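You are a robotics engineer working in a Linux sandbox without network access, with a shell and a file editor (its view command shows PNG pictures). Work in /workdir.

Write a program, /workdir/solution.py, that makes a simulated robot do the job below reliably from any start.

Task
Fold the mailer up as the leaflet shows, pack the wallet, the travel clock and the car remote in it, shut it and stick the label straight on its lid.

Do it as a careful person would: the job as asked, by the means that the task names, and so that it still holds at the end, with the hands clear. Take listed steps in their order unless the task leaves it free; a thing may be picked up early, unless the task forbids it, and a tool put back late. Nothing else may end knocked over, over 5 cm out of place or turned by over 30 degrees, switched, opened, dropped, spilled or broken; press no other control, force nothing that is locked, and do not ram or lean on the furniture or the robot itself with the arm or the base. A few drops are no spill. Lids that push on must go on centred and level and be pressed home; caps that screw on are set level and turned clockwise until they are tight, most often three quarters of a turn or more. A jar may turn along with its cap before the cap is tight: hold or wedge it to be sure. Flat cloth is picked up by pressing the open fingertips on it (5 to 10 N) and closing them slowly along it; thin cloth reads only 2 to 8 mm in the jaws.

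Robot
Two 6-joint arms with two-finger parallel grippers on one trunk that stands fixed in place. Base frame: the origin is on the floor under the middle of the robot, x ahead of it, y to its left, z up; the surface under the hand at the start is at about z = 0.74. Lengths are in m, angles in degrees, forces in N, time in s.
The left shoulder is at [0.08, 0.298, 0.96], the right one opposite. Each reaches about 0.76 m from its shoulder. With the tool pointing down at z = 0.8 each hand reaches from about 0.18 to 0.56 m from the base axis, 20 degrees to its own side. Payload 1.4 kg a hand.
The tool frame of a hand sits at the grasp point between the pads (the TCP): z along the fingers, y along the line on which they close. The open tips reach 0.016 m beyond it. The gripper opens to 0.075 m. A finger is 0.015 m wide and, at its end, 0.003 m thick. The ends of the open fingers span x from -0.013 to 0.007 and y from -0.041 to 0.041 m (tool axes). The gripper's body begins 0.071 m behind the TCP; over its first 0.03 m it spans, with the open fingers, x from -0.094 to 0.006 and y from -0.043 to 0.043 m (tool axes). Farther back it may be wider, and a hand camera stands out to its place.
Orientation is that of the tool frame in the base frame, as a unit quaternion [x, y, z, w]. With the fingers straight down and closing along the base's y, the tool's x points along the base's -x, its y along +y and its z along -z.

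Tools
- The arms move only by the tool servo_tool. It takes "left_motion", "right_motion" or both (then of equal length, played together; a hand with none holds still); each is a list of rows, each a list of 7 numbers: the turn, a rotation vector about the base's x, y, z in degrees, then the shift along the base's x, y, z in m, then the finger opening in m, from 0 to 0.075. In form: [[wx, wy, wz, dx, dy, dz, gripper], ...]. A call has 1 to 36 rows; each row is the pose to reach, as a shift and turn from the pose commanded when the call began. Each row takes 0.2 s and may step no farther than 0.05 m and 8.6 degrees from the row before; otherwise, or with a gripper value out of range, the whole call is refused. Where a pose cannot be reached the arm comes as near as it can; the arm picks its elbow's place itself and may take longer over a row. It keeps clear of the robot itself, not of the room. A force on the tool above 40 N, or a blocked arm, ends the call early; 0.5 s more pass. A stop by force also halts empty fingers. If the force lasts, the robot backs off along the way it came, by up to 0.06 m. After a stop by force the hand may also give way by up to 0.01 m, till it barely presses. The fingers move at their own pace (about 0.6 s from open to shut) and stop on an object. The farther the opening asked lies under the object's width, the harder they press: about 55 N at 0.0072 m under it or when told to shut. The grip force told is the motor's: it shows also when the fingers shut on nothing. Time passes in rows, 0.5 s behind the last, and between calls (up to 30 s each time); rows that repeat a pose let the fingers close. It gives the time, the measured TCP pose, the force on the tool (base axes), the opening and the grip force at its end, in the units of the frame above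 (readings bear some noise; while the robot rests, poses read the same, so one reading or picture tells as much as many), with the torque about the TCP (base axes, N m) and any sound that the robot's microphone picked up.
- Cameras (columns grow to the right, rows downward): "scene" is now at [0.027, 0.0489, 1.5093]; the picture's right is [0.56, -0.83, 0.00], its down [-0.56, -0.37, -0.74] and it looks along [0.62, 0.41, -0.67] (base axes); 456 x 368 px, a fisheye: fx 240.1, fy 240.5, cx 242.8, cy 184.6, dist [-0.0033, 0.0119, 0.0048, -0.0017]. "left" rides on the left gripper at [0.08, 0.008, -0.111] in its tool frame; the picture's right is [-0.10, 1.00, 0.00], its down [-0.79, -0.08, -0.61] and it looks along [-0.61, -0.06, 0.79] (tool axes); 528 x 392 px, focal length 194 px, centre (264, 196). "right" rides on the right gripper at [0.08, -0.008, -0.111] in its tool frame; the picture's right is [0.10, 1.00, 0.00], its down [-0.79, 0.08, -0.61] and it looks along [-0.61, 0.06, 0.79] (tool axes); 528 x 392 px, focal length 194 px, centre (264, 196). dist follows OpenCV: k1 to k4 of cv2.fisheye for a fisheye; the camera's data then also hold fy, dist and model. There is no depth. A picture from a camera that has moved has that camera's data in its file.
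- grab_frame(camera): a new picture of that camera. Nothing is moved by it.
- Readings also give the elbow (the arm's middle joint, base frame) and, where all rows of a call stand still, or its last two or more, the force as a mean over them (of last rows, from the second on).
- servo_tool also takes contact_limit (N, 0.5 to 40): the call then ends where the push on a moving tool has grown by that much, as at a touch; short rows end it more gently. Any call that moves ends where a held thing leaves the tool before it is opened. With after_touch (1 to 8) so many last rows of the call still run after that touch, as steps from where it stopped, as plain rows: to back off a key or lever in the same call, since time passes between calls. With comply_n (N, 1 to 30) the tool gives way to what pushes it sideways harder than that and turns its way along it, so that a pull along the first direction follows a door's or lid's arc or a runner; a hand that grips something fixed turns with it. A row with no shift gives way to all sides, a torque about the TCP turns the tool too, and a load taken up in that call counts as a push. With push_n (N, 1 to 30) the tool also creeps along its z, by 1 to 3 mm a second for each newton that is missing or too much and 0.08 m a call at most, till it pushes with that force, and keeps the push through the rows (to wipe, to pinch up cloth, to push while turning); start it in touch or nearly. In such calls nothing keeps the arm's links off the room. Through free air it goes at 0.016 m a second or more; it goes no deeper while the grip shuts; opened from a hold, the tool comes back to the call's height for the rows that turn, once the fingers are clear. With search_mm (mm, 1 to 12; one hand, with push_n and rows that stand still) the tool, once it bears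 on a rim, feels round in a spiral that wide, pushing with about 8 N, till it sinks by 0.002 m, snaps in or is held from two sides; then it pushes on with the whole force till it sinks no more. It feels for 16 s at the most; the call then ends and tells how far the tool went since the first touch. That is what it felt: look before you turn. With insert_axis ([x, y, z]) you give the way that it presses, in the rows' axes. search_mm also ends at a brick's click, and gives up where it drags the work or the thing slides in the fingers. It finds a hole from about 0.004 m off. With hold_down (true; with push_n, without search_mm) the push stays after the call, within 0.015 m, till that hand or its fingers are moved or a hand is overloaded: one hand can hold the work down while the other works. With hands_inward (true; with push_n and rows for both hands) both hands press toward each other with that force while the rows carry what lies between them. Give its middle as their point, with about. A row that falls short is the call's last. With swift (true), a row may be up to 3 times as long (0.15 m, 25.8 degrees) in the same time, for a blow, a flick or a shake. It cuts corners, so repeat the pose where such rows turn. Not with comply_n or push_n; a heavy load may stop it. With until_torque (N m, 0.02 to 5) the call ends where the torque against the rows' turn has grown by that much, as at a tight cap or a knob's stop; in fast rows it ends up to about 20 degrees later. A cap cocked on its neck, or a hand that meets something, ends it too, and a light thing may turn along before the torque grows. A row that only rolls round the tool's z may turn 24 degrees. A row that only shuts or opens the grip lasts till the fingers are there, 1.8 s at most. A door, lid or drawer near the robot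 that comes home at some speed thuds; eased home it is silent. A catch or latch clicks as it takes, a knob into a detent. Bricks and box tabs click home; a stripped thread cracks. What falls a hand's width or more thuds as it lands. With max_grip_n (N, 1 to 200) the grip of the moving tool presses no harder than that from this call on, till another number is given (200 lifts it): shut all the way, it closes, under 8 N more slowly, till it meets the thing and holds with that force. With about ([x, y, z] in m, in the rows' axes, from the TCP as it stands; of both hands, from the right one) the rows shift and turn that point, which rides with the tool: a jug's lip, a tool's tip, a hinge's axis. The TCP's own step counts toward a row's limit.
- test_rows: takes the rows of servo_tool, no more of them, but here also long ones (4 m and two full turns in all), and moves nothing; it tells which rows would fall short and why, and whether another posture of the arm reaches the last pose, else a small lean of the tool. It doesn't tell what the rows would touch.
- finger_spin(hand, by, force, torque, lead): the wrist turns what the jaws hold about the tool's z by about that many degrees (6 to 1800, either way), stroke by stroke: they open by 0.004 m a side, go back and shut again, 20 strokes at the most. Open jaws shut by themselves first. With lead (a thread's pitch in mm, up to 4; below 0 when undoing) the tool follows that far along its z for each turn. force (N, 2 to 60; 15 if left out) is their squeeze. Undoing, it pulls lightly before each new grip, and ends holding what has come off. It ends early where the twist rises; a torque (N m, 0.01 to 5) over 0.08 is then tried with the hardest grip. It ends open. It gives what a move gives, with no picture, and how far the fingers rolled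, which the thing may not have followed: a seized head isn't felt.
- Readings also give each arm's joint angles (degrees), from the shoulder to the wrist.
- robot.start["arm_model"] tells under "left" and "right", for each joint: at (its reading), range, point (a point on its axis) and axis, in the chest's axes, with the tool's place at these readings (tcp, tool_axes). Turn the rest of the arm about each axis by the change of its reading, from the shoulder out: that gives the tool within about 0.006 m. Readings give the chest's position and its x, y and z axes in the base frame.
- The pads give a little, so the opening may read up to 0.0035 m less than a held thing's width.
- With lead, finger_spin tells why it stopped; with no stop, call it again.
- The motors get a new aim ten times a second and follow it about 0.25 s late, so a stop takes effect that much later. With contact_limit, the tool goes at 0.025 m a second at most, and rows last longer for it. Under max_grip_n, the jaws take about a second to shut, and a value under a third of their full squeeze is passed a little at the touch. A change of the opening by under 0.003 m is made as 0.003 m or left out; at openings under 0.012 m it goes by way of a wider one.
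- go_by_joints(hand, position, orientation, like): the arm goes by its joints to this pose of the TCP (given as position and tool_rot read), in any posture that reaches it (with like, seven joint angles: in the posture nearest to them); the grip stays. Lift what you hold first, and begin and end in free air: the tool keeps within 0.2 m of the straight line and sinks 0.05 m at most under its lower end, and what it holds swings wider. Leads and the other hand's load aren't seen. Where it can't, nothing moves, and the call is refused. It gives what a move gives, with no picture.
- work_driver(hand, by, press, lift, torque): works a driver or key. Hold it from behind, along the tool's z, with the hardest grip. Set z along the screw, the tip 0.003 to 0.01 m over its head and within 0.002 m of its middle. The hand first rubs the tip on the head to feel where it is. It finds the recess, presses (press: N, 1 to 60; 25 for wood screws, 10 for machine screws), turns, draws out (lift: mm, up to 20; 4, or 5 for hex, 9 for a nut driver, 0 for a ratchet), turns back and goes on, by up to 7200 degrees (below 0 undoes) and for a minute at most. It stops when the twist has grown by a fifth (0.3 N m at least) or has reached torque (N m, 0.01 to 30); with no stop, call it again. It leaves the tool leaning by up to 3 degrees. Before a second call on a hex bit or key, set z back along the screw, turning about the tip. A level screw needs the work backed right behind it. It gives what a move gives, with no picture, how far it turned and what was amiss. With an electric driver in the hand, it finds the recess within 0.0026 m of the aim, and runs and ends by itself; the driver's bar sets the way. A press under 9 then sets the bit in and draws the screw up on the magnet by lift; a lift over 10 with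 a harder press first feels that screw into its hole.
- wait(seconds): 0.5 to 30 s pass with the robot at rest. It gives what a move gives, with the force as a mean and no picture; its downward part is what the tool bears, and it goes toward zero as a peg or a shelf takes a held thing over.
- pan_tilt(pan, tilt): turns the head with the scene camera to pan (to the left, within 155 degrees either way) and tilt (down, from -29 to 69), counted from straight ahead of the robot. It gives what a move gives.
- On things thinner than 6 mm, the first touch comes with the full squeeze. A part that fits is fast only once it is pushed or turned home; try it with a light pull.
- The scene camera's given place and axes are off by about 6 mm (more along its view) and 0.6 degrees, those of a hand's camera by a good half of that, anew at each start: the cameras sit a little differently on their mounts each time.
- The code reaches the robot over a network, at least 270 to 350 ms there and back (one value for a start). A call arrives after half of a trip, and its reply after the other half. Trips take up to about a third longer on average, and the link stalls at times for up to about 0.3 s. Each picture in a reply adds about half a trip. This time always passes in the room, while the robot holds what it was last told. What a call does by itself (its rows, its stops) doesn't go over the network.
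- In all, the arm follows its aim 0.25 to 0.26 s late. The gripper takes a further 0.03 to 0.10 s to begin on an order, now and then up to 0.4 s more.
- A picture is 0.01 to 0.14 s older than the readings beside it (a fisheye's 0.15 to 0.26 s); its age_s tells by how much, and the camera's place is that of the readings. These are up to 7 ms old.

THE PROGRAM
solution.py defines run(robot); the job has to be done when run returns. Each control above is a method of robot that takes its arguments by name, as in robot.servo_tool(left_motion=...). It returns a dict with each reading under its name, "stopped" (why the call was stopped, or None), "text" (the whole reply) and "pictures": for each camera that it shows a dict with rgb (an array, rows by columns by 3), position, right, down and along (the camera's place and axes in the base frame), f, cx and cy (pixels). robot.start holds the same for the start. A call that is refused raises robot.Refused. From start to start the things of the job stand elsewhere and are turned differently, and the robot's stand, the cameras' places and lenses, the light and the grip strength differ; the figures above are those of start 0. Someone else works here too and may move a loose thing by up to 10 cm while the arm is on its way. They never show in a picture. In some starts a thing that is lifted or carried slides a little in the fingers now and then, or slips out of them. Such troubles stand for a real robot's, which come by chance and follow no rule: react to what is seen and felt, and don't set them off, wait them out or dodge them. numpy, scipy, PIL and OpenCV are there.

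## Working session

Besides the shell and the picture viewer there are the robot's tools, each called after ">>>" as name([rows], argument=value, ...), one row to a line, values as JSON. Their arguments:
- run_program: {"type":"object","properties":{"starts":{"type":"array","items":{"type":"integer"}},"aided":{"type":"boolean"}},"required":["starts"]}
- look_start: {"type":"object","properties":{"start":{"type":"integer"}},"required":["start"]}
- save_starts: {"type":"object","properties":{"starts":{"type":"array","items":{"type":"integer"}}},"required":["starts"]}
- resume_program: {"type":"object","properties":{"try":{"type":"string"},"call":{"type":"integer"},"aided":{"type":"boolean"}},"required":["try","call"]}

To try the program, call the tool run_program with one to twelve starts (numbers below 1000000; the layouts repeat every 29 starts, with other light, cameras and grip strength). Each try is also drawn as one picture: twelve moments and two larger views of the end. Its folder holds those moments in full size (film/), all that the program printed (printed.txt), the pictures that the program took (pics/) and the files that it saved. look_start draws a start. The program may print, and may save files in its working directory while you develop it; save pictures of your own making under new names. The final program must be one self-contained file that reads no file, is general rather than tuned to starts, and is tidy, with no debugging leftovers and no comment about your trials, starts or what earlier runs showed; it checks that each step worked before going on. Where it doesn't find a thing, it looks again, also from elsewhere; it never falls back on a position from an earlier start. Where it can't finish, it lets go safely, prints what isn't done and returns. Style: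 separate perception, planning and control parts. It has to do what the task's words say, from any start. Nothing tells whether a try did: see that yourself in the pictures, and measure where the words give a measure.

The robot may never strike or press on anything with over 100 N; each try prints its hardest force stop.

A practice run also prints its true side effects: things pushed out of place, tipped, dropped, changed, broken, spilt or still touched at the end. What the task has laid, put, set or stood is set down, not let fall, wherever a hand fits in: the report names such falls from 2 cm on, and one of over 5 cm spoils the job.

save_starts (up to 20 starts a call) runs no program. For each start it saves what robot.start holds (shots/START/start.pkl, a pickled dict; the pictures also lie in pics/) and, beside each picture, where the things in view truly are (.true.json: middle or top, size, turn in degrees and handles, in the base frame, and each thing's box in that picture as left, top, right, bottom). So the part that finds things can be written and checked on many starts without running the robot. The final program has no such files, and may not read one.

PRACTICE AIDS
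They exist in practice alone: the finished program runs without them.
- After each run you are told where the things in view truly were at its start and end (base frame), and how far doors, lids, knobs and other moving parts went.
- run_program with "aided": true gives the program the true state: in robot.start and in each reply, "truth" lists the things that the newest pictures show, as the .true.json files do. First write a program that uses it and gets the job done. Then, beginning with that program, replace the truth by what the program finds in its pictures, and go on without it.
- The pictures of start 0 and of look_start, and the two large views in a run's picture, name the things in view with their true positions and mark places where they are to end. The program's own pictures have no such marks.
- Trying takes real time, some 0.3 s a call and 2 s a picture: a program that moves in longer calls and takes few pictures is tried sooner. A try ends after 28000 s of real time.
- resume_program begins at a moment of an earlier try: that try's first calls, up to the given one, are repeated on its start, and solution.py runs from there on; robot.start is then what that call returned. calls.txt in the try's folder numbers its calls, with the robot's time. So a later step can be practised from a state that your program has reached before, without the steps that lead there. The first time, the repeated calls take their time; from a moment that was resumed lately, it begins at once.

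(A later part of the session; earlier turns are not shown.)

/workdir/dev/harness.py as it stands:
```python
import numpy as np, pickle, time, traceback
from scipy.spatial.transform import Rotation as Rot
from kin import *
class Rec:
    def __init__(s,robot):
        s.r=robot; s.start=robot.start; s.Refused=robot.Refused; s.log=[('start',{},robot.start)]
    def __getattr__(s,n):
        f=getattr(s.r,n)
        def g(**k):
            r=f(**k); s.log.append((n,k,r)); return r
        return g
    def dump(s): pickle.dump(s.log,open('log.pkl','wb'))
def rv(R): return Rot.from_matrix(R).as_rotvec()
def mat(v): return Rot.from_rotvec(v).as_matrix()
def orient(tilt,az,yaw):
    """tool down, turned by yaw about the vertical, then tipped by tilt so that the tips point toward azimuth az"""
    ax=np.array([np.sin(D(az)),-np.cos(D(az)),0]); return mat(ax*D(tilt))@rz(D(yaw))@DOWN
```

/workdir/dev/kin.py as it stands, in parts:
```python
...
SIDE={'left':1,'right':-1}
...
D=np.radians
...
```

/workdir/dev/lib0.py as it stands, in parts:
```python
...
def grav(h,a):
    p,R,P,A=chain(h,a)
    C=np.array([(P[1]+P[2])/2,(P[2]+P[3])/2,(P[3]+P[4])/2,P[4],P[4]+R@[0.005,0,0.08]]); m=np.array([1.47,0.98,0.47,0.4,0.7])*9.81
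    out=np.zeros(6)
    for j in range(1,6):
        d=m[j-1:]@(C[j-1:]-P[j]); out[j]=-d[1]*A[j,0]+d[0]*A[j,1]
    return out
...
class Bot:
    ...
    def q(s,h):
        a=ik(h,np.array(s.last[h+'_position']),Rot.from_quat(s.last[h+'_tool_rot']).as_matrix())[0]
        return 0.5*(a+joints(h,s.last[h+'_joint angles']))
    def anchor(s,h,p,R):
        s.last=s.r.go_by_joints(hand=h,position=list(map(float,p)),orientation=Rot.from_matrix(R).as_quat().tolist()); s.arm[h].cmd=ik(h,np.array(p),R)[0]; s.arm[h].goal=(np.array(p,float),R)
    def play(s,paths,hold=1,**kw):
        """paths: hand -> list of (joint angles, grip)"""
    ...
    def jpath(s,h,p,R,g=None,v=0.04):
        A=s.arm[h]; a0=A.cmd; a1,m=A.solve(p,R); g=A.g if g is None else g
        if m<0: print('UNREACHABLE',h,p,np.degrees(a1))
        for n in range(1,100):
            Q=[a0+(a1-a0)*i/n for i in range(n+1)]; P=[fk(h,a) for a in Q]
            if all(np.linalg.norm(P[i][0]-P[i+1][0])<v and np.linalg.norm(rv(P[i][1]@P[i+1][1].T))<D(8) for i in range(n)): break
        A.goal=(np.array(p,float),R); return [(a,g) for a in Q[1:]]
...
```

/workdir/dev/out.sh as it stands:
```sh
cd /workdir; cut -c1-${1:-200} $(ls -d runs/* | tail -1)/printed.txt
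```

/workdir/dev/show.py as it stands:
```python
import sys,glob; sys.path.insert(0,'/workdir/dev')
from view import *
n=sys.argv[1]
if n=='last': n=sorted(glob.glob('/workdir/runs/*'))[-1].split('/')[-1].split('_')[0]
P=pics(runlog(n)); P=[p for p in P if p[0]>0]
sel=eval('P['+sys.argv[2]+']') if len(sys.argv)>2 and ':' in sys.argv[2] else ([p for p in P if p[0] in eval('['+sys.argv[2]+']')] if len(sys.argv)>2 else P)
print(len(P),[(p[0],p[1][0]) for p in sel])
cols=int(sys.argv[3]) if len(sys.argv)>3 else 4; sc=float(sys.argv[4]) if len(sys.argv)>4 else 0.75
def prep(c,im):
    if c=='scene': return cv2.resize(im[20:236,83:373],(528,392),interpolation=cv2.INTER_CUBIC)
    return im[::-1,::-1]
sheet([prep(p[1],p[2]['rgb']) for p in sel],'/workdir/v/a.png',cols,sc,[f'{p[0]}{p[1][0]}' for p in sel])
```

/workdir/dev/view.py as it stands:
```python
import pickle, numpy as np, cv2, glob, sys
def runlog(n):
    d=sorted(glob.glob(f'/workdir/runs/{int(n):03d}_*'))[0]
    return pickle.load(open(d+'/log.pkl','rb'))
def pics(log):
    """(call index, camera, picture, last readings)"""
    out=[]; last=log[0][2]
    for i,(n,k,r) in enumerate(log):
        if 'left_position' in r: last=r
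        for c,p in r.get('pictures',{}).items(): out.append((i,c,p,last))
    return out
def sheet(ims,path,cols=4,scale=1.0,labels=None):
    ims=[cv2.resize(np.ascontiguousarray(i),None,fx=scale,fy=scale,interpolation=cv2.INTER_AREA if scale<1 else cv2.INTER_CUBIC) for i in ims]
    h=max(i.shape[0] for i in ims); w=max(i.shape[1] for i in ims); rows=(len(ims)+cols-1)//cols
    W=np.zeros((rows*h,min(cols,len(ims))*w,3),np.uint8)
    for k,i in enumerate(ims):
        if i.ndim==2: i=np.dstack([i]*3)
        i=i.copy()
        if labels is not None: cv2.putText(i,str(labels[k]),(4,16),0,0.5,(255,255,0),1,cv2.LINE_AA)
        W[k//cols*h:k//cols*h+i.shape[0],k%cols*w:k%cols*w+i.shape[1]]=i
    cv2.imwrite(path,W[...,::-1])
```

```bash
cd /workdir; dev/out.sh | head -18; python3 dev/show.py last
```

```text
 l cmd [-60.  10.   3.] is [-62.3   9.8   1.2] dq [-0.06 -3.24 -1.49 -0.34  6.52 -1.52] F [-1.5 -1.8 13.7] w 0.0
 r cmd [  70. -132.   -4.] is [  69.5 -131.7    0.8] dq [-0.06 -1.08 -0.11  1.02 -0.09  0.06] F [ 0.2 -1.1  5.4] w 0.0
 r cmd [  70. -114.   -4.] is [  71.1 -129.8    0.7] dq [ 1.33 -2.02  0.44  3.95 -1.5   1.15] F [ 0.5 -9.7 11.8] w 0.0
  truth  [([0.388, 0.004, 0.741], -81.0, 0)]
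 r cmd [  70.  -111.8   18.3] is [  70.9 -112.5   16.4] dq [-0.24  0.29 -0.14  0.28 -0.51 -0.16] F [-1.5  0.7 -0.9] w 0.0
  truth  [([0.388, 0.004, 0.741], -81.0, 0)]
 r cmd [  70.  -105.3   34. ] is [  70.1 -105.9   33.4] dq [ 0.05  0.1  -0.12  0.28 -0.04  0.21] F [-0.8  0.7  0.2] w 0.0
  truth  [([0.388, 0.004, 0.741], -81.0, 0)]
 r cmd [ 70.  -87.9  40.4] is [ 70.5 -88.6  40.1] dq [ 0.02 -0.05 -0.09  0.45 -0.02  0.36] F [-0.2  0.1  0.9] w 0.0
 l cmd [-60.  10.   3.] is [-62.1   9.7   1.3] dq [-0.04 -3.2  -1.53 -0.29  6.65 -1.5 ] F [-1.5 -1.  12.7] w 0.0
  truth  [([0.388, 0.004, 0.741], -81.0, 0)]
  truth  [([0.388, 0.004, 0.741], -81.0, 0)]
 r cmd [ 70.  -67.8  53.2] is [ 70.5 -69.3  51.9] dq [ 0.17  0.16  0.17 -0.06  0.09  0.25] F [ 0.2 -0.6 -1.8] w 0.0
 l cmd [-60.  10.   3.] is [-62.1   9.7   1.3] dq [-0.02 -3.19 -1.5  -0.36  6.72 -1.5 ] F [-1.1 -1.  13. ] w 0.0
  truth  [([0.388, 0.004, 0.741], -81.0, 0)]
  truth  [([0.388, 0.004, 0.741], -81.0, 0)]
 r cmd [ 70.  -49.   56.5] is [ 71.  -50.3  57.3] dq [ 0.03 -0.46  0.51 -0.2  -0.06  0.1 ] F [ 0.8 -1.4  0.8] w 0.0
 l cmd [-60.  10.   3.] is [-62.1   9.5   1.1] dq [-0.02 -3.14 -1.51 -0.36  6.77 -1.51] F [-1.3 -1.1 13. ] w 0.0
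9 [(4, 'r'), (7, 'r'), (9, 'r'), (11, 'r'), (15, 'r'), (19, 'r'), (24, 'r'), (28, 'r'), (32, 's')]
```

View /workdir/v/a.png

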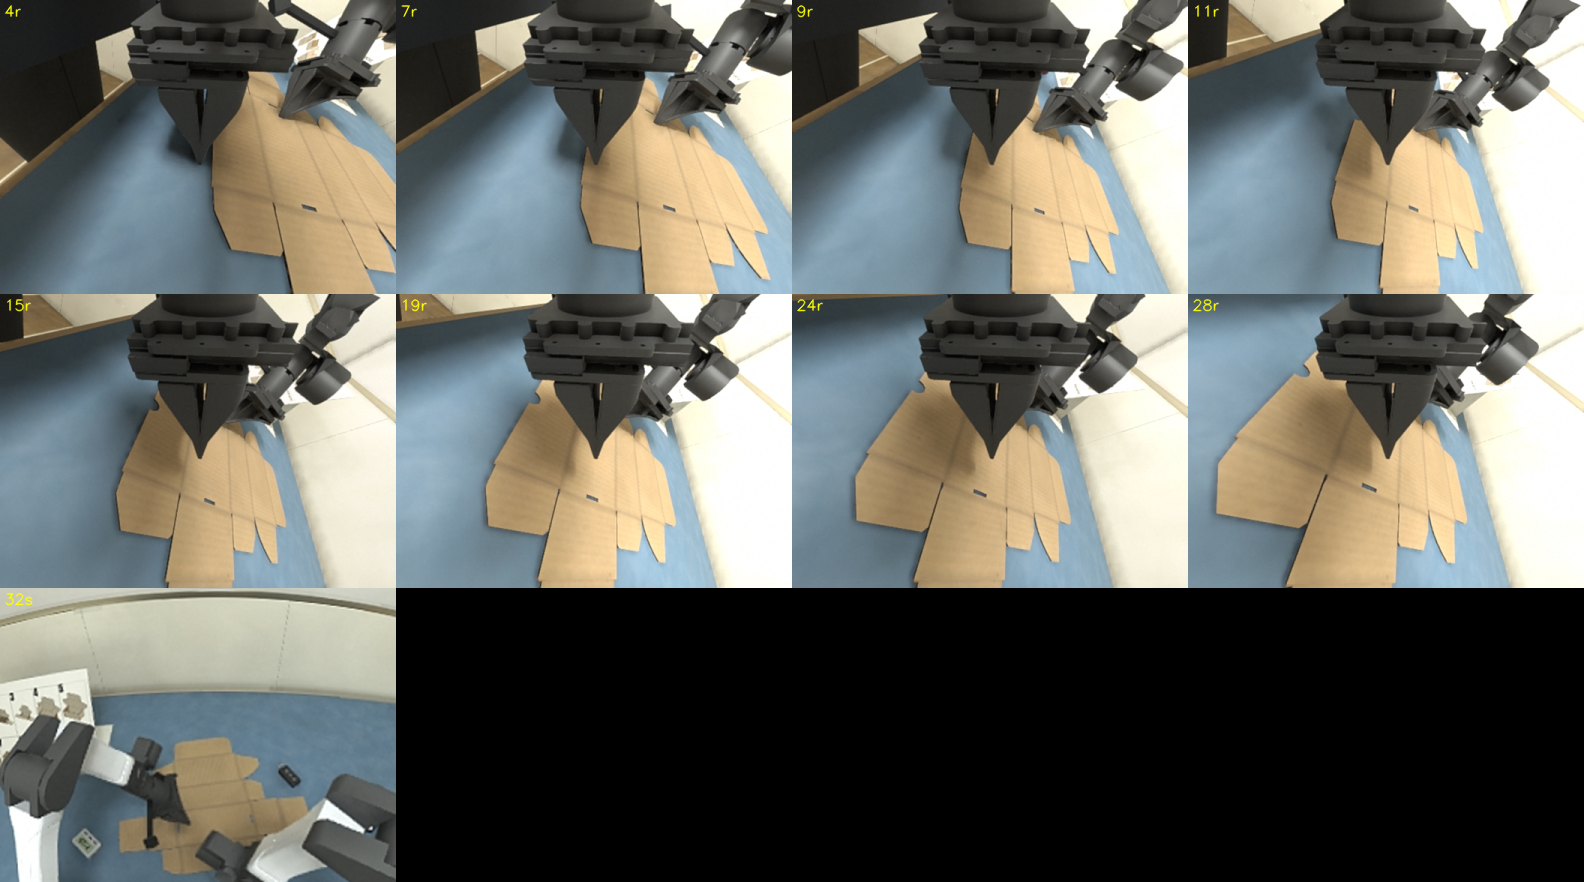

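```bash
cd /workdir; cat > solution.py <<'EOF'
import sys; sys.path.insert(0,'/workdir/dev')
from lib0 import *
def run(robot):
    b=Bot(robot)
    try:
        for h in SIDE: b.anchor(h,[0.3,0.3*SIDE[h],0.95],orient(0,0,0))
        for r,t in ((0.33,10),(0.52,35)):
            b.play({h:b.jpath(h,[r,0.25*SIDE[h],0.9],orient(t,0,-20*SIDE[h]),0) for h in SIDE},2)
            a0={h:b.arm[h].cmd.copy() for h in SIDE}; sg=np.array([1,1,-1,1,1,1])
            for step in (0.3,1.0):
                cur=0
                for d,n in ((1,6),(1,3),(1,1),(-1,6),(-1,3),(-1,1)):
                    b.play({h:[(a0[h]+D(sg*(cur+d*step*(i+1))),0) for i in range(n)] for h in SIDE},1); cur+=d*step*n
                    print(r,step,d,n,*[(np.degrees(b.q(h)-b.arm[h].cmd)*sg).round(2) for h in SIDE])
            b.last=b.r.wait(seconds=5); print('wait',*[(np.degrees(b.q(h)-b.arm[h].cmd)*sg).round(2) for h in SIDE],grav('left',a0['left']))
    finally: b.r.dump()
EOF
```

```text
(no output)
```

>>> run_program(starts=[11,12])

```text
start 11: the program ran to its end; ended at 59 s after 30 calls; force stops 0; side effects: none; picture: runs/010_start11/film.png
truly, at the start (base frame, m): mailer middle [0.388, 0.004, 0.741], turned -81.0 degrees; wallet middle [0.401, 0.49, 0.748], turned 153.0 degrees; mailer inside top [0.392, 0.005, 0.743], turned -81.0 degrees; travel clock middle [0.325, 0.33, 0.748], turned 50.0 degrees; car remote middle [0.535, -0.195, 0.748], turned 34.0 degrees; label middle [0.376, -0.354, 0.815], turned -106.0 degrees; mailer left inner wall middle [0.355, 0.213, 0.741], turned to -0.0 degrees (shut 90.0, open 0.0); mailer left wall top middle [0.361, 0.175, 0.741], turned to -0.0 degrees (shut 90.0, open 0.0); mailer left outer wall middle [0.367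, 0.137, 0.741], turned to -0.0 degrees (shut 90.0, open 0.0); label feeder middle [0.422, -0.367, 0.777], turned -106.0 degrees; mailer left back ear middle [0.451, 0.133, 0.741], turned to 0.0 degrees (shut 90.0, open 0.0); mailer left front ear middle [0.288, 0.107, 0.741], turned to -0.0 degrees (shut 90.0, open 0.0); mailer left lid wing middle [0.534, 0.142, 0.741], turned to 0.0 degrees (shut 90.0, open 0.0); mailer back wall middle [0.471, 0.018, 0.741], turned to -0.0 degrees (shut 90.0, open 0.0); mailer front wall middle [0.305, -0.009, 0.741], turned to 0.0 degrees (shut 90.0, open 0.0); mailer lid middle [0.553, 0.031, 0.741], turned to -0.0 degrees (shut 90.0, open 0.0)
truly, at the end (base frame, m): mailer middle [0.388, 0.004, 0.741], turned -81.0 degrees; wallet middle [0.401, 0.49, 0.748], turned 153.0 degrees; mailer inside top [0.392, 0.005, 0.743], turned -81.0 degrees; travel clock middle [0.325, 0.33, 0.748], turned 50.0 degrees; car remote middle [0.535, -0.195, 0.748], turned 34.0 degrees; label middle [0.376, -0.354, 0.815], turned -106.0 degrees; mailer right inner wall middle [0.421, -0.204, 0.741], turned to -0.0 degrees (shut 90.0, open 0.0); label feeder middle [0.422, -0.367, 0.777], turned -106.0 degrees; mailer left lid wing middle [0.534, 0.142, 0.741], turned to 0.0 degrees (shut 90.0, open 0.0); mailer right wall top middle [0.415, -0.166, 0.741], turned to -0.0 degrees (shut 90.0, open 0.0); mailer left back ear middle [0.451, 0.133, 0.741], turned to 0.0 degrees (shut 90.0, open 0.0); mailer right back ear middle [0.488, -0.098, 0.741], turned to 0.0 degrees (shut 90.0, open 0.0); mailer right outer wall middle [0.409, -0.128, 0.741], turned to -0.0 degrees (shut 90.0, open 0.0); mailer right lid wing middle [0.57, -0.081, 0.741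], turned to 0.0 degrees (shut 90.0, open 0.0); mailer left inner wall middle [0.355, 0.213, 0.741], turned to -0.0 degrees (shut 90.0, open 0.0); mailer left wall top middle [0.361, 0.175, 0.741], turned to -0.0 degrees (shut 90.0, open 0.0)
truly, parts that move: mailer left inner wall turns from 90 (shut) to 0 (open) degrees: -0 at the start, -0 to -0 on the way, -0 at the end; mailer left wall top turns from 90 (shut) to 0 (open) degrees: -0 at the start, -0 to -0 on the way, -0 at the end; mailer left outer wall turns from 90 (shut) to 0 (open) degrees: -0 at the start, -0 to -0 on the way, -0 at the end; mailer left back ear turns from 90 (shut) to 0 (open) degrees: 0 at the start, 0 to 0 on the way, 0 at the end; mailer left front ear turns from 90 (shut) to 0 (open) degrees: -0 at the start, -0 to -0 on the way, -0 at the end; mailer left lid wing turns from 90 (shut) to 0 (open) degrees: 0 at the start, 0 to 0 on the way, 0 at the end; mailer back wall turns from 90 (shut) to 0 (open) degrees: -0 at the start, -0 to -0 on the way, -0 at the end; mailer front wall turns from 90 (shut) to 0 (open) degrees: 0 at the start, 0 to 0 on the way, 0 at the end
0.33 0.3 1 6 [-0.11 -0.1  -0.28 -0.19 -0.2  -0.12] [-0.23 -0.27 -0.33 -0.44 -0.37 -0.39]
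0.33 0.3 1 3 [-0.2  -0.28 -0.3  -0.17 -0.4  -0.08] [-0.08 -0.4  -0.4  -0.39 -0.05 -0.21]
0.33 0.3 1 1 [-0.2  -0.02 -0.28 -0.19 -0.31 -0.27] [-0.12 -0.16 -0.15 -0.14 -0.2  -0.28]
0.33 0.3 -1 6 [0.22 0.4  0.31 0.18 0.38 0.58] [0.19 0.21 0.03 0.1  0.44 0.3 ]
0.33 0.3 -1 3 [0.14 0.27 0.18 0.31 0.29 0.38] [ 0.12  0.17 -0.02 -0.08  0.32 -0.02]
0.33 0.3 -1 1 [0.11 0.15 0.05 0.12 0.28 0.21] [0.22 0.48 0.3  0.33 0.23 0.2 ]
0.33 1.0 1 6 [-0.23 -0.23 -0.17  0.04 -0.27 -0.24] [-0.3  -0.46 -0.55 -0.53 -0.41 -0.47]
0.33 1.0 1 3 [-0.15 -0.2  -0.09 -0.06 -0.08 -0.29] [-0.29 -0.02 -0.12 -0.21 -0.28 -0.34]
0.33 1.0 1 1 [-0.16 -0.26 -0.34 -0.24 -0.3  -0.39] [ 0.01 -0.39 -0.5  -0.36  0.07 -0.  ]
0.33 1.0 -1 6 [0.08 0.29 0.18 0.27 0.31 0.31] [0.12 0.31 0.07 0.24 0.14 0.22]
0.33 1.0 -1 3 [0.15 0.26 0.17 0.18 0.39 0.15] [0.21 0.3  0.13 0.13 0.19 0.17]
0.33 1.0 -1 1 [-0.01  0.08 -0.06  0.13  0.17  0.32] [ 0.07  0.04 -0.3   0.    0.02  0.28]
wait [-0.01  0.03 -0.08  0.12  0.17  0.32] [ 0.09  0.06 -0.23  0.    0.13  0.29] [ 0.     5.62   5.092  0.24   0.026 -0.002]
0.52 0.3 1 6 [-0.21 -0.32 -0.13 -0.05 -0.33 -0.01] [-0.28 -0.4  -0.36 -0.21 -0.47 -0.33]
0.52 0.3 1 3 [-0.03 -0.49 -0.56 -0.3  -0.24 -0.12] [-0.08 -0.54 -0.5  -0.13 -0.07 -0.32]
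0.52 0.3 1 1 [-0.2  -0.57 -0.75 -0.49 -0.25  0.  ] [-0.15 -0.78 -0.89 -0.52 -0.25 -0.41]
0.52 0.3 -1 6 [ 0.18  0.33 -0.15 -0.1   0.34  0.21] [ 0.1   0.33 -0.13 -0.05  0.19  0.22]
0.52 0.3 -1 3 [0.06 0.5  0.15 0.22 0.06 0.23] [0.25 0.47 0.26 0.12 0.3  0.3 ]
0.52 0.3 -1 1 [ 0.09  0.23 -0.16 -0.15  0.05  0.11] [0.22 0.57 0.48 0.43 0.39 0.3 ]
0.52 1.0 1 6 [-0.12 -0.41 -0.37 -0.28 -0.16 -0.01] [-0.18 -0.59 -0.62 -0.32 -0.35 -0.08]
0.52 1.0 1 3 [-0.21 -0.41 -0.38 -0.11 -0.5  -0.31] [-0.15 -0.64 -0.79 -0.64 -0.23 -0.19]
0.52 1.0 1 1 [-0.14 -0.27  0.06  0.35 -0.39 -0.13] [-0.18 -0.17  0.03  0.09 -0.3  -0.04]
0.52 1.0 -1 6 [ 0.09  0.31 -0.07 -0.03  0.26  0.14] [ 0.11  0.2  -0.15  0.03  0.04  0.07]
0.52 1.0 -1 3 [-0.12  0.35  0.19  0.37 -0.    0.09] [0.23 0.61 0.48 0.52 0.45 0.34]
0.52 1.0 -1 1 [0.14 0.3  0.13 0.22 0.33 0.18] [ 0.01  0.43  0.14  0.23  0.08 -0.01]
wait [0.14 0.31 0.12 0.21 0.32 0.18] [ 0.    0.42  0.12  0.22  0.08 -0.02] [ 0.     8.972  5.7    0.859  0.048 -0.007]

start 12: the program ran to its end; ended at 59 s after 30 calls; force stops 0; side effects: none; picture: runs/010_start12/film.png
truly, at the start (base frame, m): mailer middle [0.394, 0.194, 0.741], turned -98.0 degrees; wallet middle [0.461, 0.493, 0.748], turned -46.0 degrees; mailer inside top [0.398, 0.193, 0.743], turned -98.0 degrees; travel clock middle [0.608, 0.614, 0.748], turned 142.0 degrees; car remote middle [0.65, -0.072, 0.748], turned -148.0 degrees; label middle [0.522, -0.246, 0.815], turned -95.0 degrees; label feeder middle [0.57, -0.251, 0.777], turned -95.0 degrees; mailer left front ear middle [0.328, 0.321, 0.741], turned to -0.0 degrees (shut 90.0, open 0.0); mailer left inner wall middle [0.423, 0.402, 0.741], turned to -0.0 degrees (shut 90.0, open 0.0); mailer left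 wall top middle [0.418, 0.365, 0.741], turned to -0.0 degrees (shut 90.0, open 0.0); mailer left outer wall middle [0.412, 0.326, 0.741], turned to -0.0 degrees (shut 90.0, open 0.0); mailer right inner wall middle [0.364, -0.015, 0.741], turned to -0.0 degrees (shut 90.0, open 0.0); mailer front wall middle [0.31, 0.205, 0.741], turned to 0.0 degrees (shut 90.0, open 0.0)
truly, at the end (base frame, m): mailer middle [0.394, 0.194, 0.741], turned -98.0 degrees; wallet middle [0.461, 0.493, 0.748], turned -46.0 degrees; mailer inside top [0.398, 0.193, 0.743], turned -98.0 degrees; travel clock middle [0.608, 0.614, 0.748], turned 142.0 degrees; car remote middle [0.65, -0.072, 0.748], turned -148.0 degrees; label middle [0.522, -0.246, 0.815], turned -95.0 degrees; label feeder middle [0.57, -0.251, 0.777], turned -95.0 degrees; mailer left back ear middle [0.492, 0.297, 0.741], turned to 0.0 degrees (shut 90.0, open 0.0); mailer left lid wing middle [0.574, 0.282, 0.741], turned to 0.0 degrees (shut 90.0, open 0.0); mailer back wall middle [0.477, 0.182, 0.741], turned to -0.0 degrees (shut 90.0, open 0.0); mailer lid middle [0.559, 0.17, 0.741], turned to -0.0 degrees (shut 90.0, open 0.0); mailer left outer wall middle [0.412, 0.326, 0.741], turned to -0.0 degrees (shut 90.0, open 0.0); mailer tuck flap middle [0.638, 0.159, 0.741], turned to -0.0 degrees (shut 90.0, open 0.0); mailer left wall top middle [0.418, 0.365, 0.741], turned to -0.0 degrees (shut 90.0, open 0.0); mailer left inner wall middle [0.423, 0.402, 0.741], turned to -0.0 degrees (shut 90.0, open 0.0); mailer right lid wing middle [0.542, 0.058, 0.741], turned to 0.0 degrees (shut 90.0, open 0.0)
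truly, parts that move: mailer left front ear turns from 90 (shut) to 0 (open) degrees: -0 at the start, -0 to -0 on the way, -0 at the end; mailer left inner wall turns from 90 (shut) to 0 (open) degrees: -0 at the start, -0 to -0 on the way, -0 at the end; mailer left wall top turns from 90 (shut) to 0 (open) degrees: -0 at the start, -0 to -0 on the way, -0 at the end; mailer left outer wall turns from 90 (shut) to 0 (open) degrees: -0 at the start, -0 to -0 on the way, -0 at the end; mailer right inner wall turns from 90 (shut) to 0 (open) degrees: -0 at the start, -0 to -0 on the way, -0 at the end; mailer front wall turns from 90 (shut) to 0 (open) degrees: 0 at the start, 0 to 0 on the way, 0 at the end; mailer left back ear turns from 90 (shut) to 0 (open) degrees: 0 at the start, 0 to 0 on the way, 0 at the end; mailer right front ear turns from 90 (shut) to 0 (open) degrees: -0 at the start, -0 to -0 on the way, -0 at the end
0.33 0.3 1 6 [-0.19 -0.44 -0.5  -0.49 -0.33 -0.42] [-0.18 -0.34 -0.53 -0.29 -0.22 -0.45]
0.33 0.3 1 3 [-0.32 -0.56 -0.54 -0.41 -0.36 -0.14] [-0.1  -0.35 -0.62 -0.5  -0.06 -0.22]
0.33 0.3 1 1 [-0.1  -0.61 -0.58 -0.28 -0.2  -0.11] [-0.21 -0.03 -0.09  0.01 -0.22 -0.27]
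0.33 0.3 -1 6 [0.19 0.29 0.25 0.24 0.38 0.35] [ 0.2   0.27  0.13  0.29  0.21 -0.  ]
0.33 0.3 -1 3 [ 0.01  0.5   0.34  0.13  0.1  -0.05] [ 0.2   0.25 -0.03  0.01  0.43  0.16]
0.33 0.3 -1 1 [0.14 0.28 0.18 0.18 0.44 0.12] [0.12 0.27 0.12 0.09 0.46 0.3 ]
0.33 1.0 1 6 [-0.13 -0.23 -0.32 -0.48 -0.31 -0.3 ] [-0.11 -0.3  -0.31 -0.21 -0.15 -0.39]
0.33 1.0 1 3 [-0.1   0.07  0.29  0.2  -0.19 -0.25] [-0.26 -0.08  0.06  0.15 -0.19 -0.3 ]
0.33 1.0 1 1 [-0.11 -0.04 -0.03  0.01 -0.32 -0.27] [-0.29 -0.41 -0.34 -0.28 -0.3  -0.42]
0.33 1.0 -1 6 [0.08 0.23 0.06 0.04 0.15 0.35] [0.39 0.39 0.31 0.32 0.37 0.59]
0.33 1.0 -1 3 [-0.11  0.47  0.38  0.29 -0.01 -0.27] [0.18 0.28 0.07 0.1  0.14 0.08]
0.33 1.0 -1 1 [ 0.2  -0.1  -0.12 -0.    0.38  0.14] [-0.02  0.25  0.14  0.29  0.11  0.18]
wait [ 0.15 -0.1  -0.12 -0.    0.38  0.14] [-0.03  0.24  0.13  0.28  0.11  0.17] [ 0.     5.62   5.092  0.24   0.026 -0.002]
0.52 0.3 1 6 [-0.21 -0.08  0.09  0.16 -0.13 -0.16] [-0.07 -0.09 -0.1  -0.02 -0.17  0.07]
0.52 0.3 1 3 [-0.19 -0.19  0.05  0.12 -0.3  -0.06] [-0.29 -0.37 -0.31 -0.21 -0.28 -0.1 ]
0.52 0.3 1 1 [-0.22 -0.49 -0.3  -0.34 -0.53 -0.09] [-0.26 -0.22 -0.33 -0.25 -0.21 -0.33]
0.52 0.3 -1 6 [ 0.09  0.17 -0.05 -0.07  0.35  0.24] [ 0.15  0.47  0.3   0.28  0.08 -0.01]
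0.52 0.3 -1 3 [-0.12  0.28  0.18  0.15 -0.17 -0.01] [0.23 0.39 0.25 0.26 0.36 0.41]
0.52 0.3 -1 1 [0.06 0.51 0.46 0.45 0.04 0.14] [0.13 0.45 0.27 0.12 0.07 0.08]
0.52 1.0 1 6 [-0.13 -0.41 -0.22  0.02 -0.23 -0.08] [-0.07 -0.29 -0.42 -0.35 -0.15 -0.32]
0.52 1.0 1 3 [-0.13 -0.31 -0.34 -0.14 -0.16 -0.2 ] [-0.14 -0.26 -0.17 -0.   -0.13  0.01]
0.52 1.0 1 1 [-0.23 -0.31 -0.47 -0.41 -0.25 -0.06] [-0.09 -0.36 -0.34 -0.18 -0.06 -0.1 ]
0.52 1.0 -1 6 [0.16 0.41 0.18 0.34 0.47 0.13] [ 0.05  0.18 -0.03  0.1   0.01  0.1 ]
0.52 1.0 -1 3 [ 0.18  0.45  0.4   0.42  0.46 -0.  ] [0.08 0.3  0.11 0.23 0.13 0.22]
0.52 1.0 -1 1 [0.07 0.29 0.12 0.27 0.16 0.14] [0.05 0.22 0.31 0.51 0.24 0.21]
wait [0.07 0.28 0.12 0.28 0.16 0.14] [0.04 0.21 0.3  0.5  0.24 0.21] [ 0.     8.972  5.7    0.859  0.048 -0.007]
```

```bash
cd /workdir; for d in $(ls -d runs/* | tail -2); do head -10 $d/printed.txt; done
```

```text
0.33 0.3 1 6 [-0.11 -0.1  -0.28 -0.19 -0.2  -0.12] [-0.23 -0.27 -0.33 -0.44 -0.37 -0.39]
0.33 0.3 1 3 [-0.2  -0.28 -0.3  -0.17 -0.4  -0.08] [-0.08 -0.4  -0.4  -0.39 -0.05 -0.21]
0.33 0.3 1 1 [-0.2  -0.02 -0.28 -0.19 -0.31 -0.27] [-0.12 -0.16 -0.15 -0.14 -0.2  -0.28]
0.33 0.3 -1 6 [0.22 0.4  0.31 0.18 0.38 0.58] [0.19 0.21 0.03 0.1  0.44 0.3 ]
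0.33 0.3 -1 3 [0.14 0.27 0.18 0.31 0.29 0.38] [ 0.12  0.17 -0.02 -0.08  0.32 -0.02]
0.33 0.3 -1 1 [0.11 0.15 0.05 0.12 0.28 0.21] [0.22 0.48 0.3  0.33 0.23 0.2 ]
0.33 1.0 1 6 [-0.23 -0.23 -0.17  0.04 -0.27 -0.24] [-0.3  -0.46 -0.55 -0.53 -0.41 -0.47]
0.33 1.0 1 3 [-0.15 -0.2  -0.09 -0.06 -0.08 -0.29] [-0.29 -0.02 -0.12 -0.21 -0.28 -0.34]
0.33 1.0 1 1 [-0.16 -0.26 -0.34 -0.24 -0.3  -0.39] [ 0.01 -0.39 -0.5  -0.36  0.07 -0.  ]
0.33 1.0 -1 6 [0.08 0.29 0.18 0.27 0.31 0.31] [0.12 0.31 0.07 0.24 0.14 0.22]
0.33 0.3 1 6 [-0.19 -0.44 -0.5  -0.49 -0.33 -0.42] [-0.18 -0.34 -0.53 -0.29 -0.22 -0.45]
0.33 0.3 1 3 [-0.32 -0.56 -0.54 -0.41 -0.36 -0.14] [-0.1  -0.35 -0.62 -0.5  -0.06 -0.22]
0.33 0.3 1 1 [-0.1  -0.61 -0.58 -0.28 -0.2  -0.11] [-0.21 -0.03 -0.09  0.01 -0.22 -0.27]
0.33 0.3 -1 6 [0.19 0.29 0.25 0.24 0.38 0.35] [ 0.2   0.27  0.13  0.29  0.21 -0.  ]
0.33 0.3 -1 3 [ 0.01  0.5   0.34  0.13  0.1  -0.05] [ 0.2   0.25 -0.03  0.01  0.43  0.16]
0.33 0.3 -1 1 [0.14 0.28 0.18 0.18 0.44 0.12] [0.12 0.27 0.12 0.09 0.46 0.3 ]
0.33 1.0 1 6 [-0.13 -0.23 -0.32 -0.48 -0.31 -0.3 ] [-0.11 -0.3  -0.31 -0.21 -0.15 -0.39]
0.33 1.0 1 3 [-0.1   0.07  0.29  0.2  -0.19 -0.25] [-0.26 -0.08  0.06  0.15 -0.19 -0.3 ]
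0.33 1.0 1 1 [-0.11 -0.04 -0.03  0.01 -0.32 -0.27] [-0.29 -0.41 -0.34 -0.28 -0.3  -0.42]
0.33 1.0 -1 6 [0.08 0.23 0.06 0.04 0.15 0.35] [0.39 0.39 0.31 0.32 0.37 0.59]
```

```bash
cd /workdir; ls; ls dev runs | head -60; cat dev/lib0.py; cat dev/kin.py
```

```text
dev
pics
runs
shots
solution.py
start0
v
dev:
__pycache__
flatfit.py
harness.py
kin.py
lib0.py
out.sh
p4.pkl
p4b.pkl
show.py
t1.py
t2.py
t3.py
util.py
view.py

runs:
003_start2
004_start11
005_start11
006_start11
007_start11
008_start11
009_start11
010_start11
010_start12
"""experiment library"""
import numpy as np, cv2, pickle, time
from scipy.optimize import least_squares
from scipy.spatial.transform import Rotation as Rot
from kin import *
from harness import Rec, orient, mat, rv
import flatfit as ff
from util import camR, project, ray, onplane
np.set_printoptions(suppress=True,linewidth=200,precision=3)
CAM={h:(mat(D(v)),np.array([0.08,0.008*SIDE[h],-0.111])) for h,v in (('left',[-28.47,-31.35,91.76]),('right',[-30.6,-27.71,81.09]))}
K=np.array([194.55,263.5,195.5,0]); SAG=D([0,0.05,0.05,0.48,1.1,1.1]); TZ=0.74
def grav(h,a):
    p,R,P,A=chain(h,a)
    C=np.array([(P[1]+P[2])/2,(P[2]+P[3])/2,(P[3]+P[4])/2,P[4],P[4]+R@[0.005,0,0.08]]); m=np.array([1.47,0.98,0.47,0.4,0.7])*9.81
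    out=np.zeros(6)
    for j in range(1,6):
        d=m[j-1:]@(C[j-1:]-P[j]); out[j]=-d[1]*A[j,0]+d[0]*A[j,1]
    return out
class Arm:
    def __init__(s,h): s.h=h; s.x=np.zeros(18); s.b0=np.array([0.06,0.3*SIDE[h],0.96]); s.cmd=None; s.g=0.075; s.goal=None
    def pose(s,a,x=None,tau=None):
        x=s.x if x is None else x
        p,T=fk(s.h,a+D(x[:6])+SAG*(grav(s.h,a) if tau is None else tau)); B=mat(D(x[12:15]))
        return B@(p-s.b0)+s.b0+x[15:18]/1000,B@T
    def cam(s,a,x=None,tau=None):
        x=s.x if x is None else x
        p,T=s.pose(a,x,tau); return T@mat(D(x[6:9]))@CAM[s.h][0],p+T@(CAM[s.h][1]+x[9:12]/1000)
    def solve(s,p,R,F=None):
        if F is not None:
            a,m=s.solve(p,R); t,T,P,A=chain(s.h,a); t=t+T@[0,0,0.016]
            return a+(np.cross(t-P,F)*A).sum(1)/STIFF,m
        B=mat(D(s.x[12:15])); a,m=ik(s.h,B.T@(np.asarray(p)-s.b0-s.x[15:18]/1000)+s.b0,B.T@R)
        a=a-D(s.x[:6]); return a-SAG*grav(s.h,a),m
STIFF=np.array([80,80,80,40,10,10.])
PRIOR=np.r_[0.7,1,1,1.5,1.5,3,[.25]*3,[3.5]*3,[.5]*3,[5]*3]
class Bot:
    def __init__(s,robot):
        s.r=Rec(robot); s.last=robot.start; s.arm={h:Arm(h) for h in SIDE}; s.box=np.zeros(3)
    def save(s,name):
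        pickle.dump((s.arm,s.box,len(s.r.log)-1+getattr(s,'n0',0),{k:v for k,v in s.__dict__.items() if k.startswith('k_')}),open(name+'.pkl','wb')); print('CHECKPOINT',name,len(s.r.log)-1+getattr(s,'n0',0))
    def load(s,path): s.arm,s.box,s.n0,ex=pickle.load(open(path,'rb')); s.__dict__.update(ex)
    def q(s,h):
        a=ik(h,np.array(s.last[h+'_position']),Rot.from_quat(s.last[h+'_tool_rot']).as_matrix())[0]
        return 0.5*(a+joints(h,s.last[h+'_joint angles']))
    def anchor(s,h,p,R):
        s.last=s.r.go_by_joints(hand=h,position=list(map(float,p)),orientation=Rot.from_matrix(R).as_quat().tolist()); s.arm[h].cmd=ik(h,np.array(p),R)[0]; s.arm[h].goal=(np.array(p,float),R)
    def play(s,paths,hold=1,**kw):
        """paths: hand -> list of (joint angles, grip)"""
        n=max(len(v) for v in paths.values())+hold
        paths={h:list(v)+[v[-1]]*(n-len(v)) for h,v in paths.items()}
        for i in range(0,n,36):
            args={}
            for h,v in paths.items():
                p0,R0=fk(h,s.arm[h].cmd); rows=[]
                for a,g in v[i:i+36]:
                    p,R=fk(h,a); rows.append([*map(float,np.degrees(rv(R@R0.T))),*map(float,p-p0),float(g)])
                args[h+'_motion']=rows; s.arm[h].cmd,s.arm[h].g=v[i:i+36][-1]
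            s.last=s.r.servo_tool(**args,**kw)
            if s.last['stopped']: print('STOPPED',s.last['stopped'])
            for k in s.last:
                if not k.startswith(('left_','right_','chest','head pan','stopped','text','time_s','truth','pictures')) and 'joints allow' not in k: print('NOTE',k,s.last[k])
                if 'out of reach' in k: raise RuntimeError(k)
        return s.last
    def jpath(s,h,p,R,g=None,v=0.04):
        A=s.arm[h]; a0=A.cmd; a1,m=A.solve(p,R); g=A.g if g is None else g
        if m<0: print('UNREACHABLE',h,p,np.degrees(a1))
        for n in range(1,100):
            Q=[a0+(a1-a0)*i/n for i in range(n+1)]; P=[fk(h,a) for a in Q]
            if all(np.linalg.norm(P[i][0]-P[i+1][0])<v and np.linalg.norm(rv(P[i][1]@P[i+1][1].T))<D(8) for i in range(n)): break
        A.goal=(np.array(p,float),R); return [(a,g) for a in Q[1:]]
    def lpath(s,h,way,v=0.01,w=6,g=None):
        A=s.arm[h]; out=[]; g=A.g if g is None else g
        for wp in way:
            p,R=wp[:2]; g=wp[2] if len(wp)>2 and wp[2] is not None else g; F0=getattr(A,'F',np.zeros(3)); F=np.array(wp[3],float) if len(wp)>3 else np.zeros(3); A.F=F
            p0,R0=A.goal; p=np.array(p,float); d=rv(R@R0.T); n=max(1,int(np.ceil(max(np.linalg.norm(p-p0)/v,np.linalg.norm(d)/D(w),np.linalg.norm(F-F0)/2.5))))
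            for i in range(1,n+1):
                a,m=A.solve(p0+(p-p0)*i/n,mat(d*i/n)@R0,F0+(F-F0)*i/n); out.append((a,g))
                if m<0: print('UNREACHABLE',h,p,np.degrees(a))
            A.goal=(p,R)
        return out
    def go(s,h,p,R,g=None): return s.play({h:s.jpath(h,p,R,g)},2)
    def line(s,h,way,v=0.01,g=None,hold=2,**kw): return s.play({h:s.lpath(h,way,v,g=g)},hold,**kw)
    def pic(s,c):
        p=s.r.grab_frame(camera=c)['pictures'][c]
        if c in SIDE: p['q']=s.q(c); p['pose']=s.arm[c].cam(p['q'])
        p['tools']={h:s.arm[h].pose(s.q(h))+(s.last[h+'_width'],) for h in SIDE}; p['box']=s.box.copy()
        return p
    def calibrate(s,box):
        s.box=np.array(box,float); P,N=ff.samples(); obs=[]; rng=np.random.default_rng(0)
        M=rz(box[2]); c=np.array([box[0],box[1],TZ]); mid=c+M@[0,0.05,0]
        for h in SIDE:
            sd=SIDE[h]; s.go(h,[0.33,0.15*sd,0.97],DOWN)
            for tilt,az,yaw,z in [(0,0,0,.95),(35,-90,-30,.9),(35,0,0,.97),(20,-45,-120,.92),(30,60,-90,.9),(10,180,-45,.88),(40,-120,-70,.95),(25,-45,45,.95)]:
                R=orient(tilt,az*sd,yaw*sd); v=R@[-0.2,0,0.98]; p=mid+v*(z-TZ)/v[2]-R@[0.05,0,0]; p[2]=z
                if s.arm[h].solve(p,R)[1]<0.05: print('skip',h,tilt,az,yaw); continue
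                s.go(h,p,R); pc=s.pic(h); Rc,o=pc['pose']
                Rc,o,good,q,n,r=ff.fitpose(pc['rgb'],M.T@Rc,M.T@(o-c),K,P,N)
                if good.sum()>120 and r.std()<0.5: obs.append((h,pc['q'],Rc,o,grav(h,pc['q'])))
                else: print('bad fit',good.sum(),r.std())
            s.go(h,[0.33,0.15*sd,0.97],DOWN); s.go(h,[0.25,0.45*sd,1.0],orient(0,0,30*sd))
        def res(x):
            M=rz(box[2]+x[38]/1000); c=np.array([box[0]+x[36]/1000,box[1]+x[37]/1000,TZ]); out=[]
            for h,a,Rc,o,tau in obs:
                R2,o2=s.arm[h].cam(a,x[:18] if h=='left' else x[18:36],tau)
                out+=list((o2-M@o-c)*1000/0.45)+list(np.degrees(rv(R2@(M@Rc).T))/0.07)
            return np.r_[out,x[:18]/PRIOR,x[18:36]/PRIOR,x[36:]/np.array(s.boxprior)]
        x=least_squares(res,np.zeros(39)).x; print('cal',len(obs),res(x)[:-39].std(),x[36:]); print(x[:18]); print(x[18:36])
        s.arm['left'].x=x[:18]; s.arm['right'].x=x[18:36]; s.box=s.box+x[36:]/1000
        for h in SIDE: s.arm[h].goal=s.arm[h].pose(s.arm[h].cmd)
    boxprior=[0.5,0.5,3]
    def W(s,p): return rz(s.box[2])@(np.array(p,float)/1000)+[s.box[0],s.box[1],TZ]
    def B(s,p): return rz(s.box[2]).T@(p-np.array([s.box[0],s.box[1],TZ]))*1000
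    def tip(s,h,pb,tilt,az,yaw,pt=(0,0,0.016)):
        """tool pose with tool point pt at the box-frame point pb (mm); az, yaw in the frame in which the box stands at -90"""
        R=rz(s.box[2]+np.pi/2)@orient(tilt,az,yaw); return s.W(pb)-R@np.array(pt),R
    def where(s,h,pt=(0,0,0.016)):
        p,R=s.arm[h].pose(s.q(h)); return s.B(p+R@np.array(pt)).round(1)
    def rep(s,h,tag=''):
        A=s.arm[h]; print(tag,h[0],'cmd',s.B(A.goal[0]+A.goal[1]@[0,0,0.016]).round(1),'is',s.where(h),'dq',np.degrees(s.q(h)-A.cmd).round(2),'F',(rz(s.box[2]).T@s.last.get(h+'_mean force',s.last[h+'_contact_force'])).round(1),'w',s.last[h+'_width'])
    def truth(s):
        print('  truth',' '.join(''.join(w[0] for w in t['name'].split()[1:])+'=%.0f'%t['now'] for t in s.last.get('truth',[]) if abs(t.get('now',0))>0.6),[(t['centre'],t['yaw'],t['tilt']) for t in s.last.get('truth',[]) if t['name']=='mailer'])
import numpy as np
from scipy.spatial.transform import Rotation as Rot
SIDE={'left':1,'right':-1}
def rx(a): c,s=np.cos(a),np.sin(a); return np.array([[1,0,0],[0,c,-s],[0,s,c]])
def ry(a): c,s=np.cos(a),np.sin(a); return np.array([[c,0,s],[0,1,0],[-s,0,c]])
def rz(a): c,s=np.cos(a),np.sin(a); return np.array([[c,-s,0],[s,c,0],[0,0,1]])
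D=np.radians
UP=0.264; FORE=np.array([-0.06,0,0.245]); WR=0.074; TOOL=np.array([0.0443,0,0.1662])
LO=D([-148,-88,2,-88,-88,-118]); HI=D([148,118,175,88,88,118])
def joints(hand,q):
    s=SIDE[hand]; return D([-s*q[0],q[1],q[3],q[4],-s*(q[5]-90),-s*q[6]])
def chain(hand,a):
    R=rz(a[0]); p0=np.array([0.06,0.3*SIDE[hand],0.96]); P=[p0]; A=[R[:,2]]
    p=p0+R@[0.02,0,0]; P.append(p); A.append(R[:,1]); R=R@ry(a[1])
    p=p+R@[0,0,UP]; P.append(p); A.append(R[:,1]); R=R@ry(a[2])
    p=p+R@FORE; P.append(p); A.append(R[:,1]); R=R@ry(a[3])
    p=p+R@[0,0,WR]; P.append(p); A.append(R[:,0]); R=R@rx(a[4])
    P.append(p); A.append(R[:,2]); R=R@rz(a[5])
    return p+R@TOOL,R,np.array(P),np.array(A)
def fk(hand,a): return chain(hand,a)[:2]
def ik(hand,p,R):
    w=np.asarray(p)-R@TOOL-[0.06,0.3*SIDE[hand],0.96]
    a0=np.arctan2(w[1],w[0]); M=rz(-a0)@R
    a4=-np.arcsin(np.clip(M[1,2],-1,1)); th=np.arctan2(M[0,2],M[2,2])%(2*np.pi); a5=np.arctan2(M[1,0],M[1,1])
    u=np.hypot(w[0],w[1])-0.02-WR*np.sin(th); v=w[2]-WR*np.cos(th)
    L=np.linalg.norm(FORE); d=np.hypot(u,v); c=(d*d-UP*UP-L*L)/(2*UP*L)
    e=np.arccos(np.clip(c,-1,1)); a1=np.arctan2(u,v)-np.arctan2(L*np.sin(e),UP+L*np.cos(e)); a2=e+np.arctan2(0.06,0.245)
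    a=np.array([a0,a1,a2,th-a1-a2,a4,a5])
    margin=min(np.min(a-LO),np.min(HI-a),(UP+L-d)*10)
    return a,margin
DOWN=np.diag([-1.,1,-1])
```

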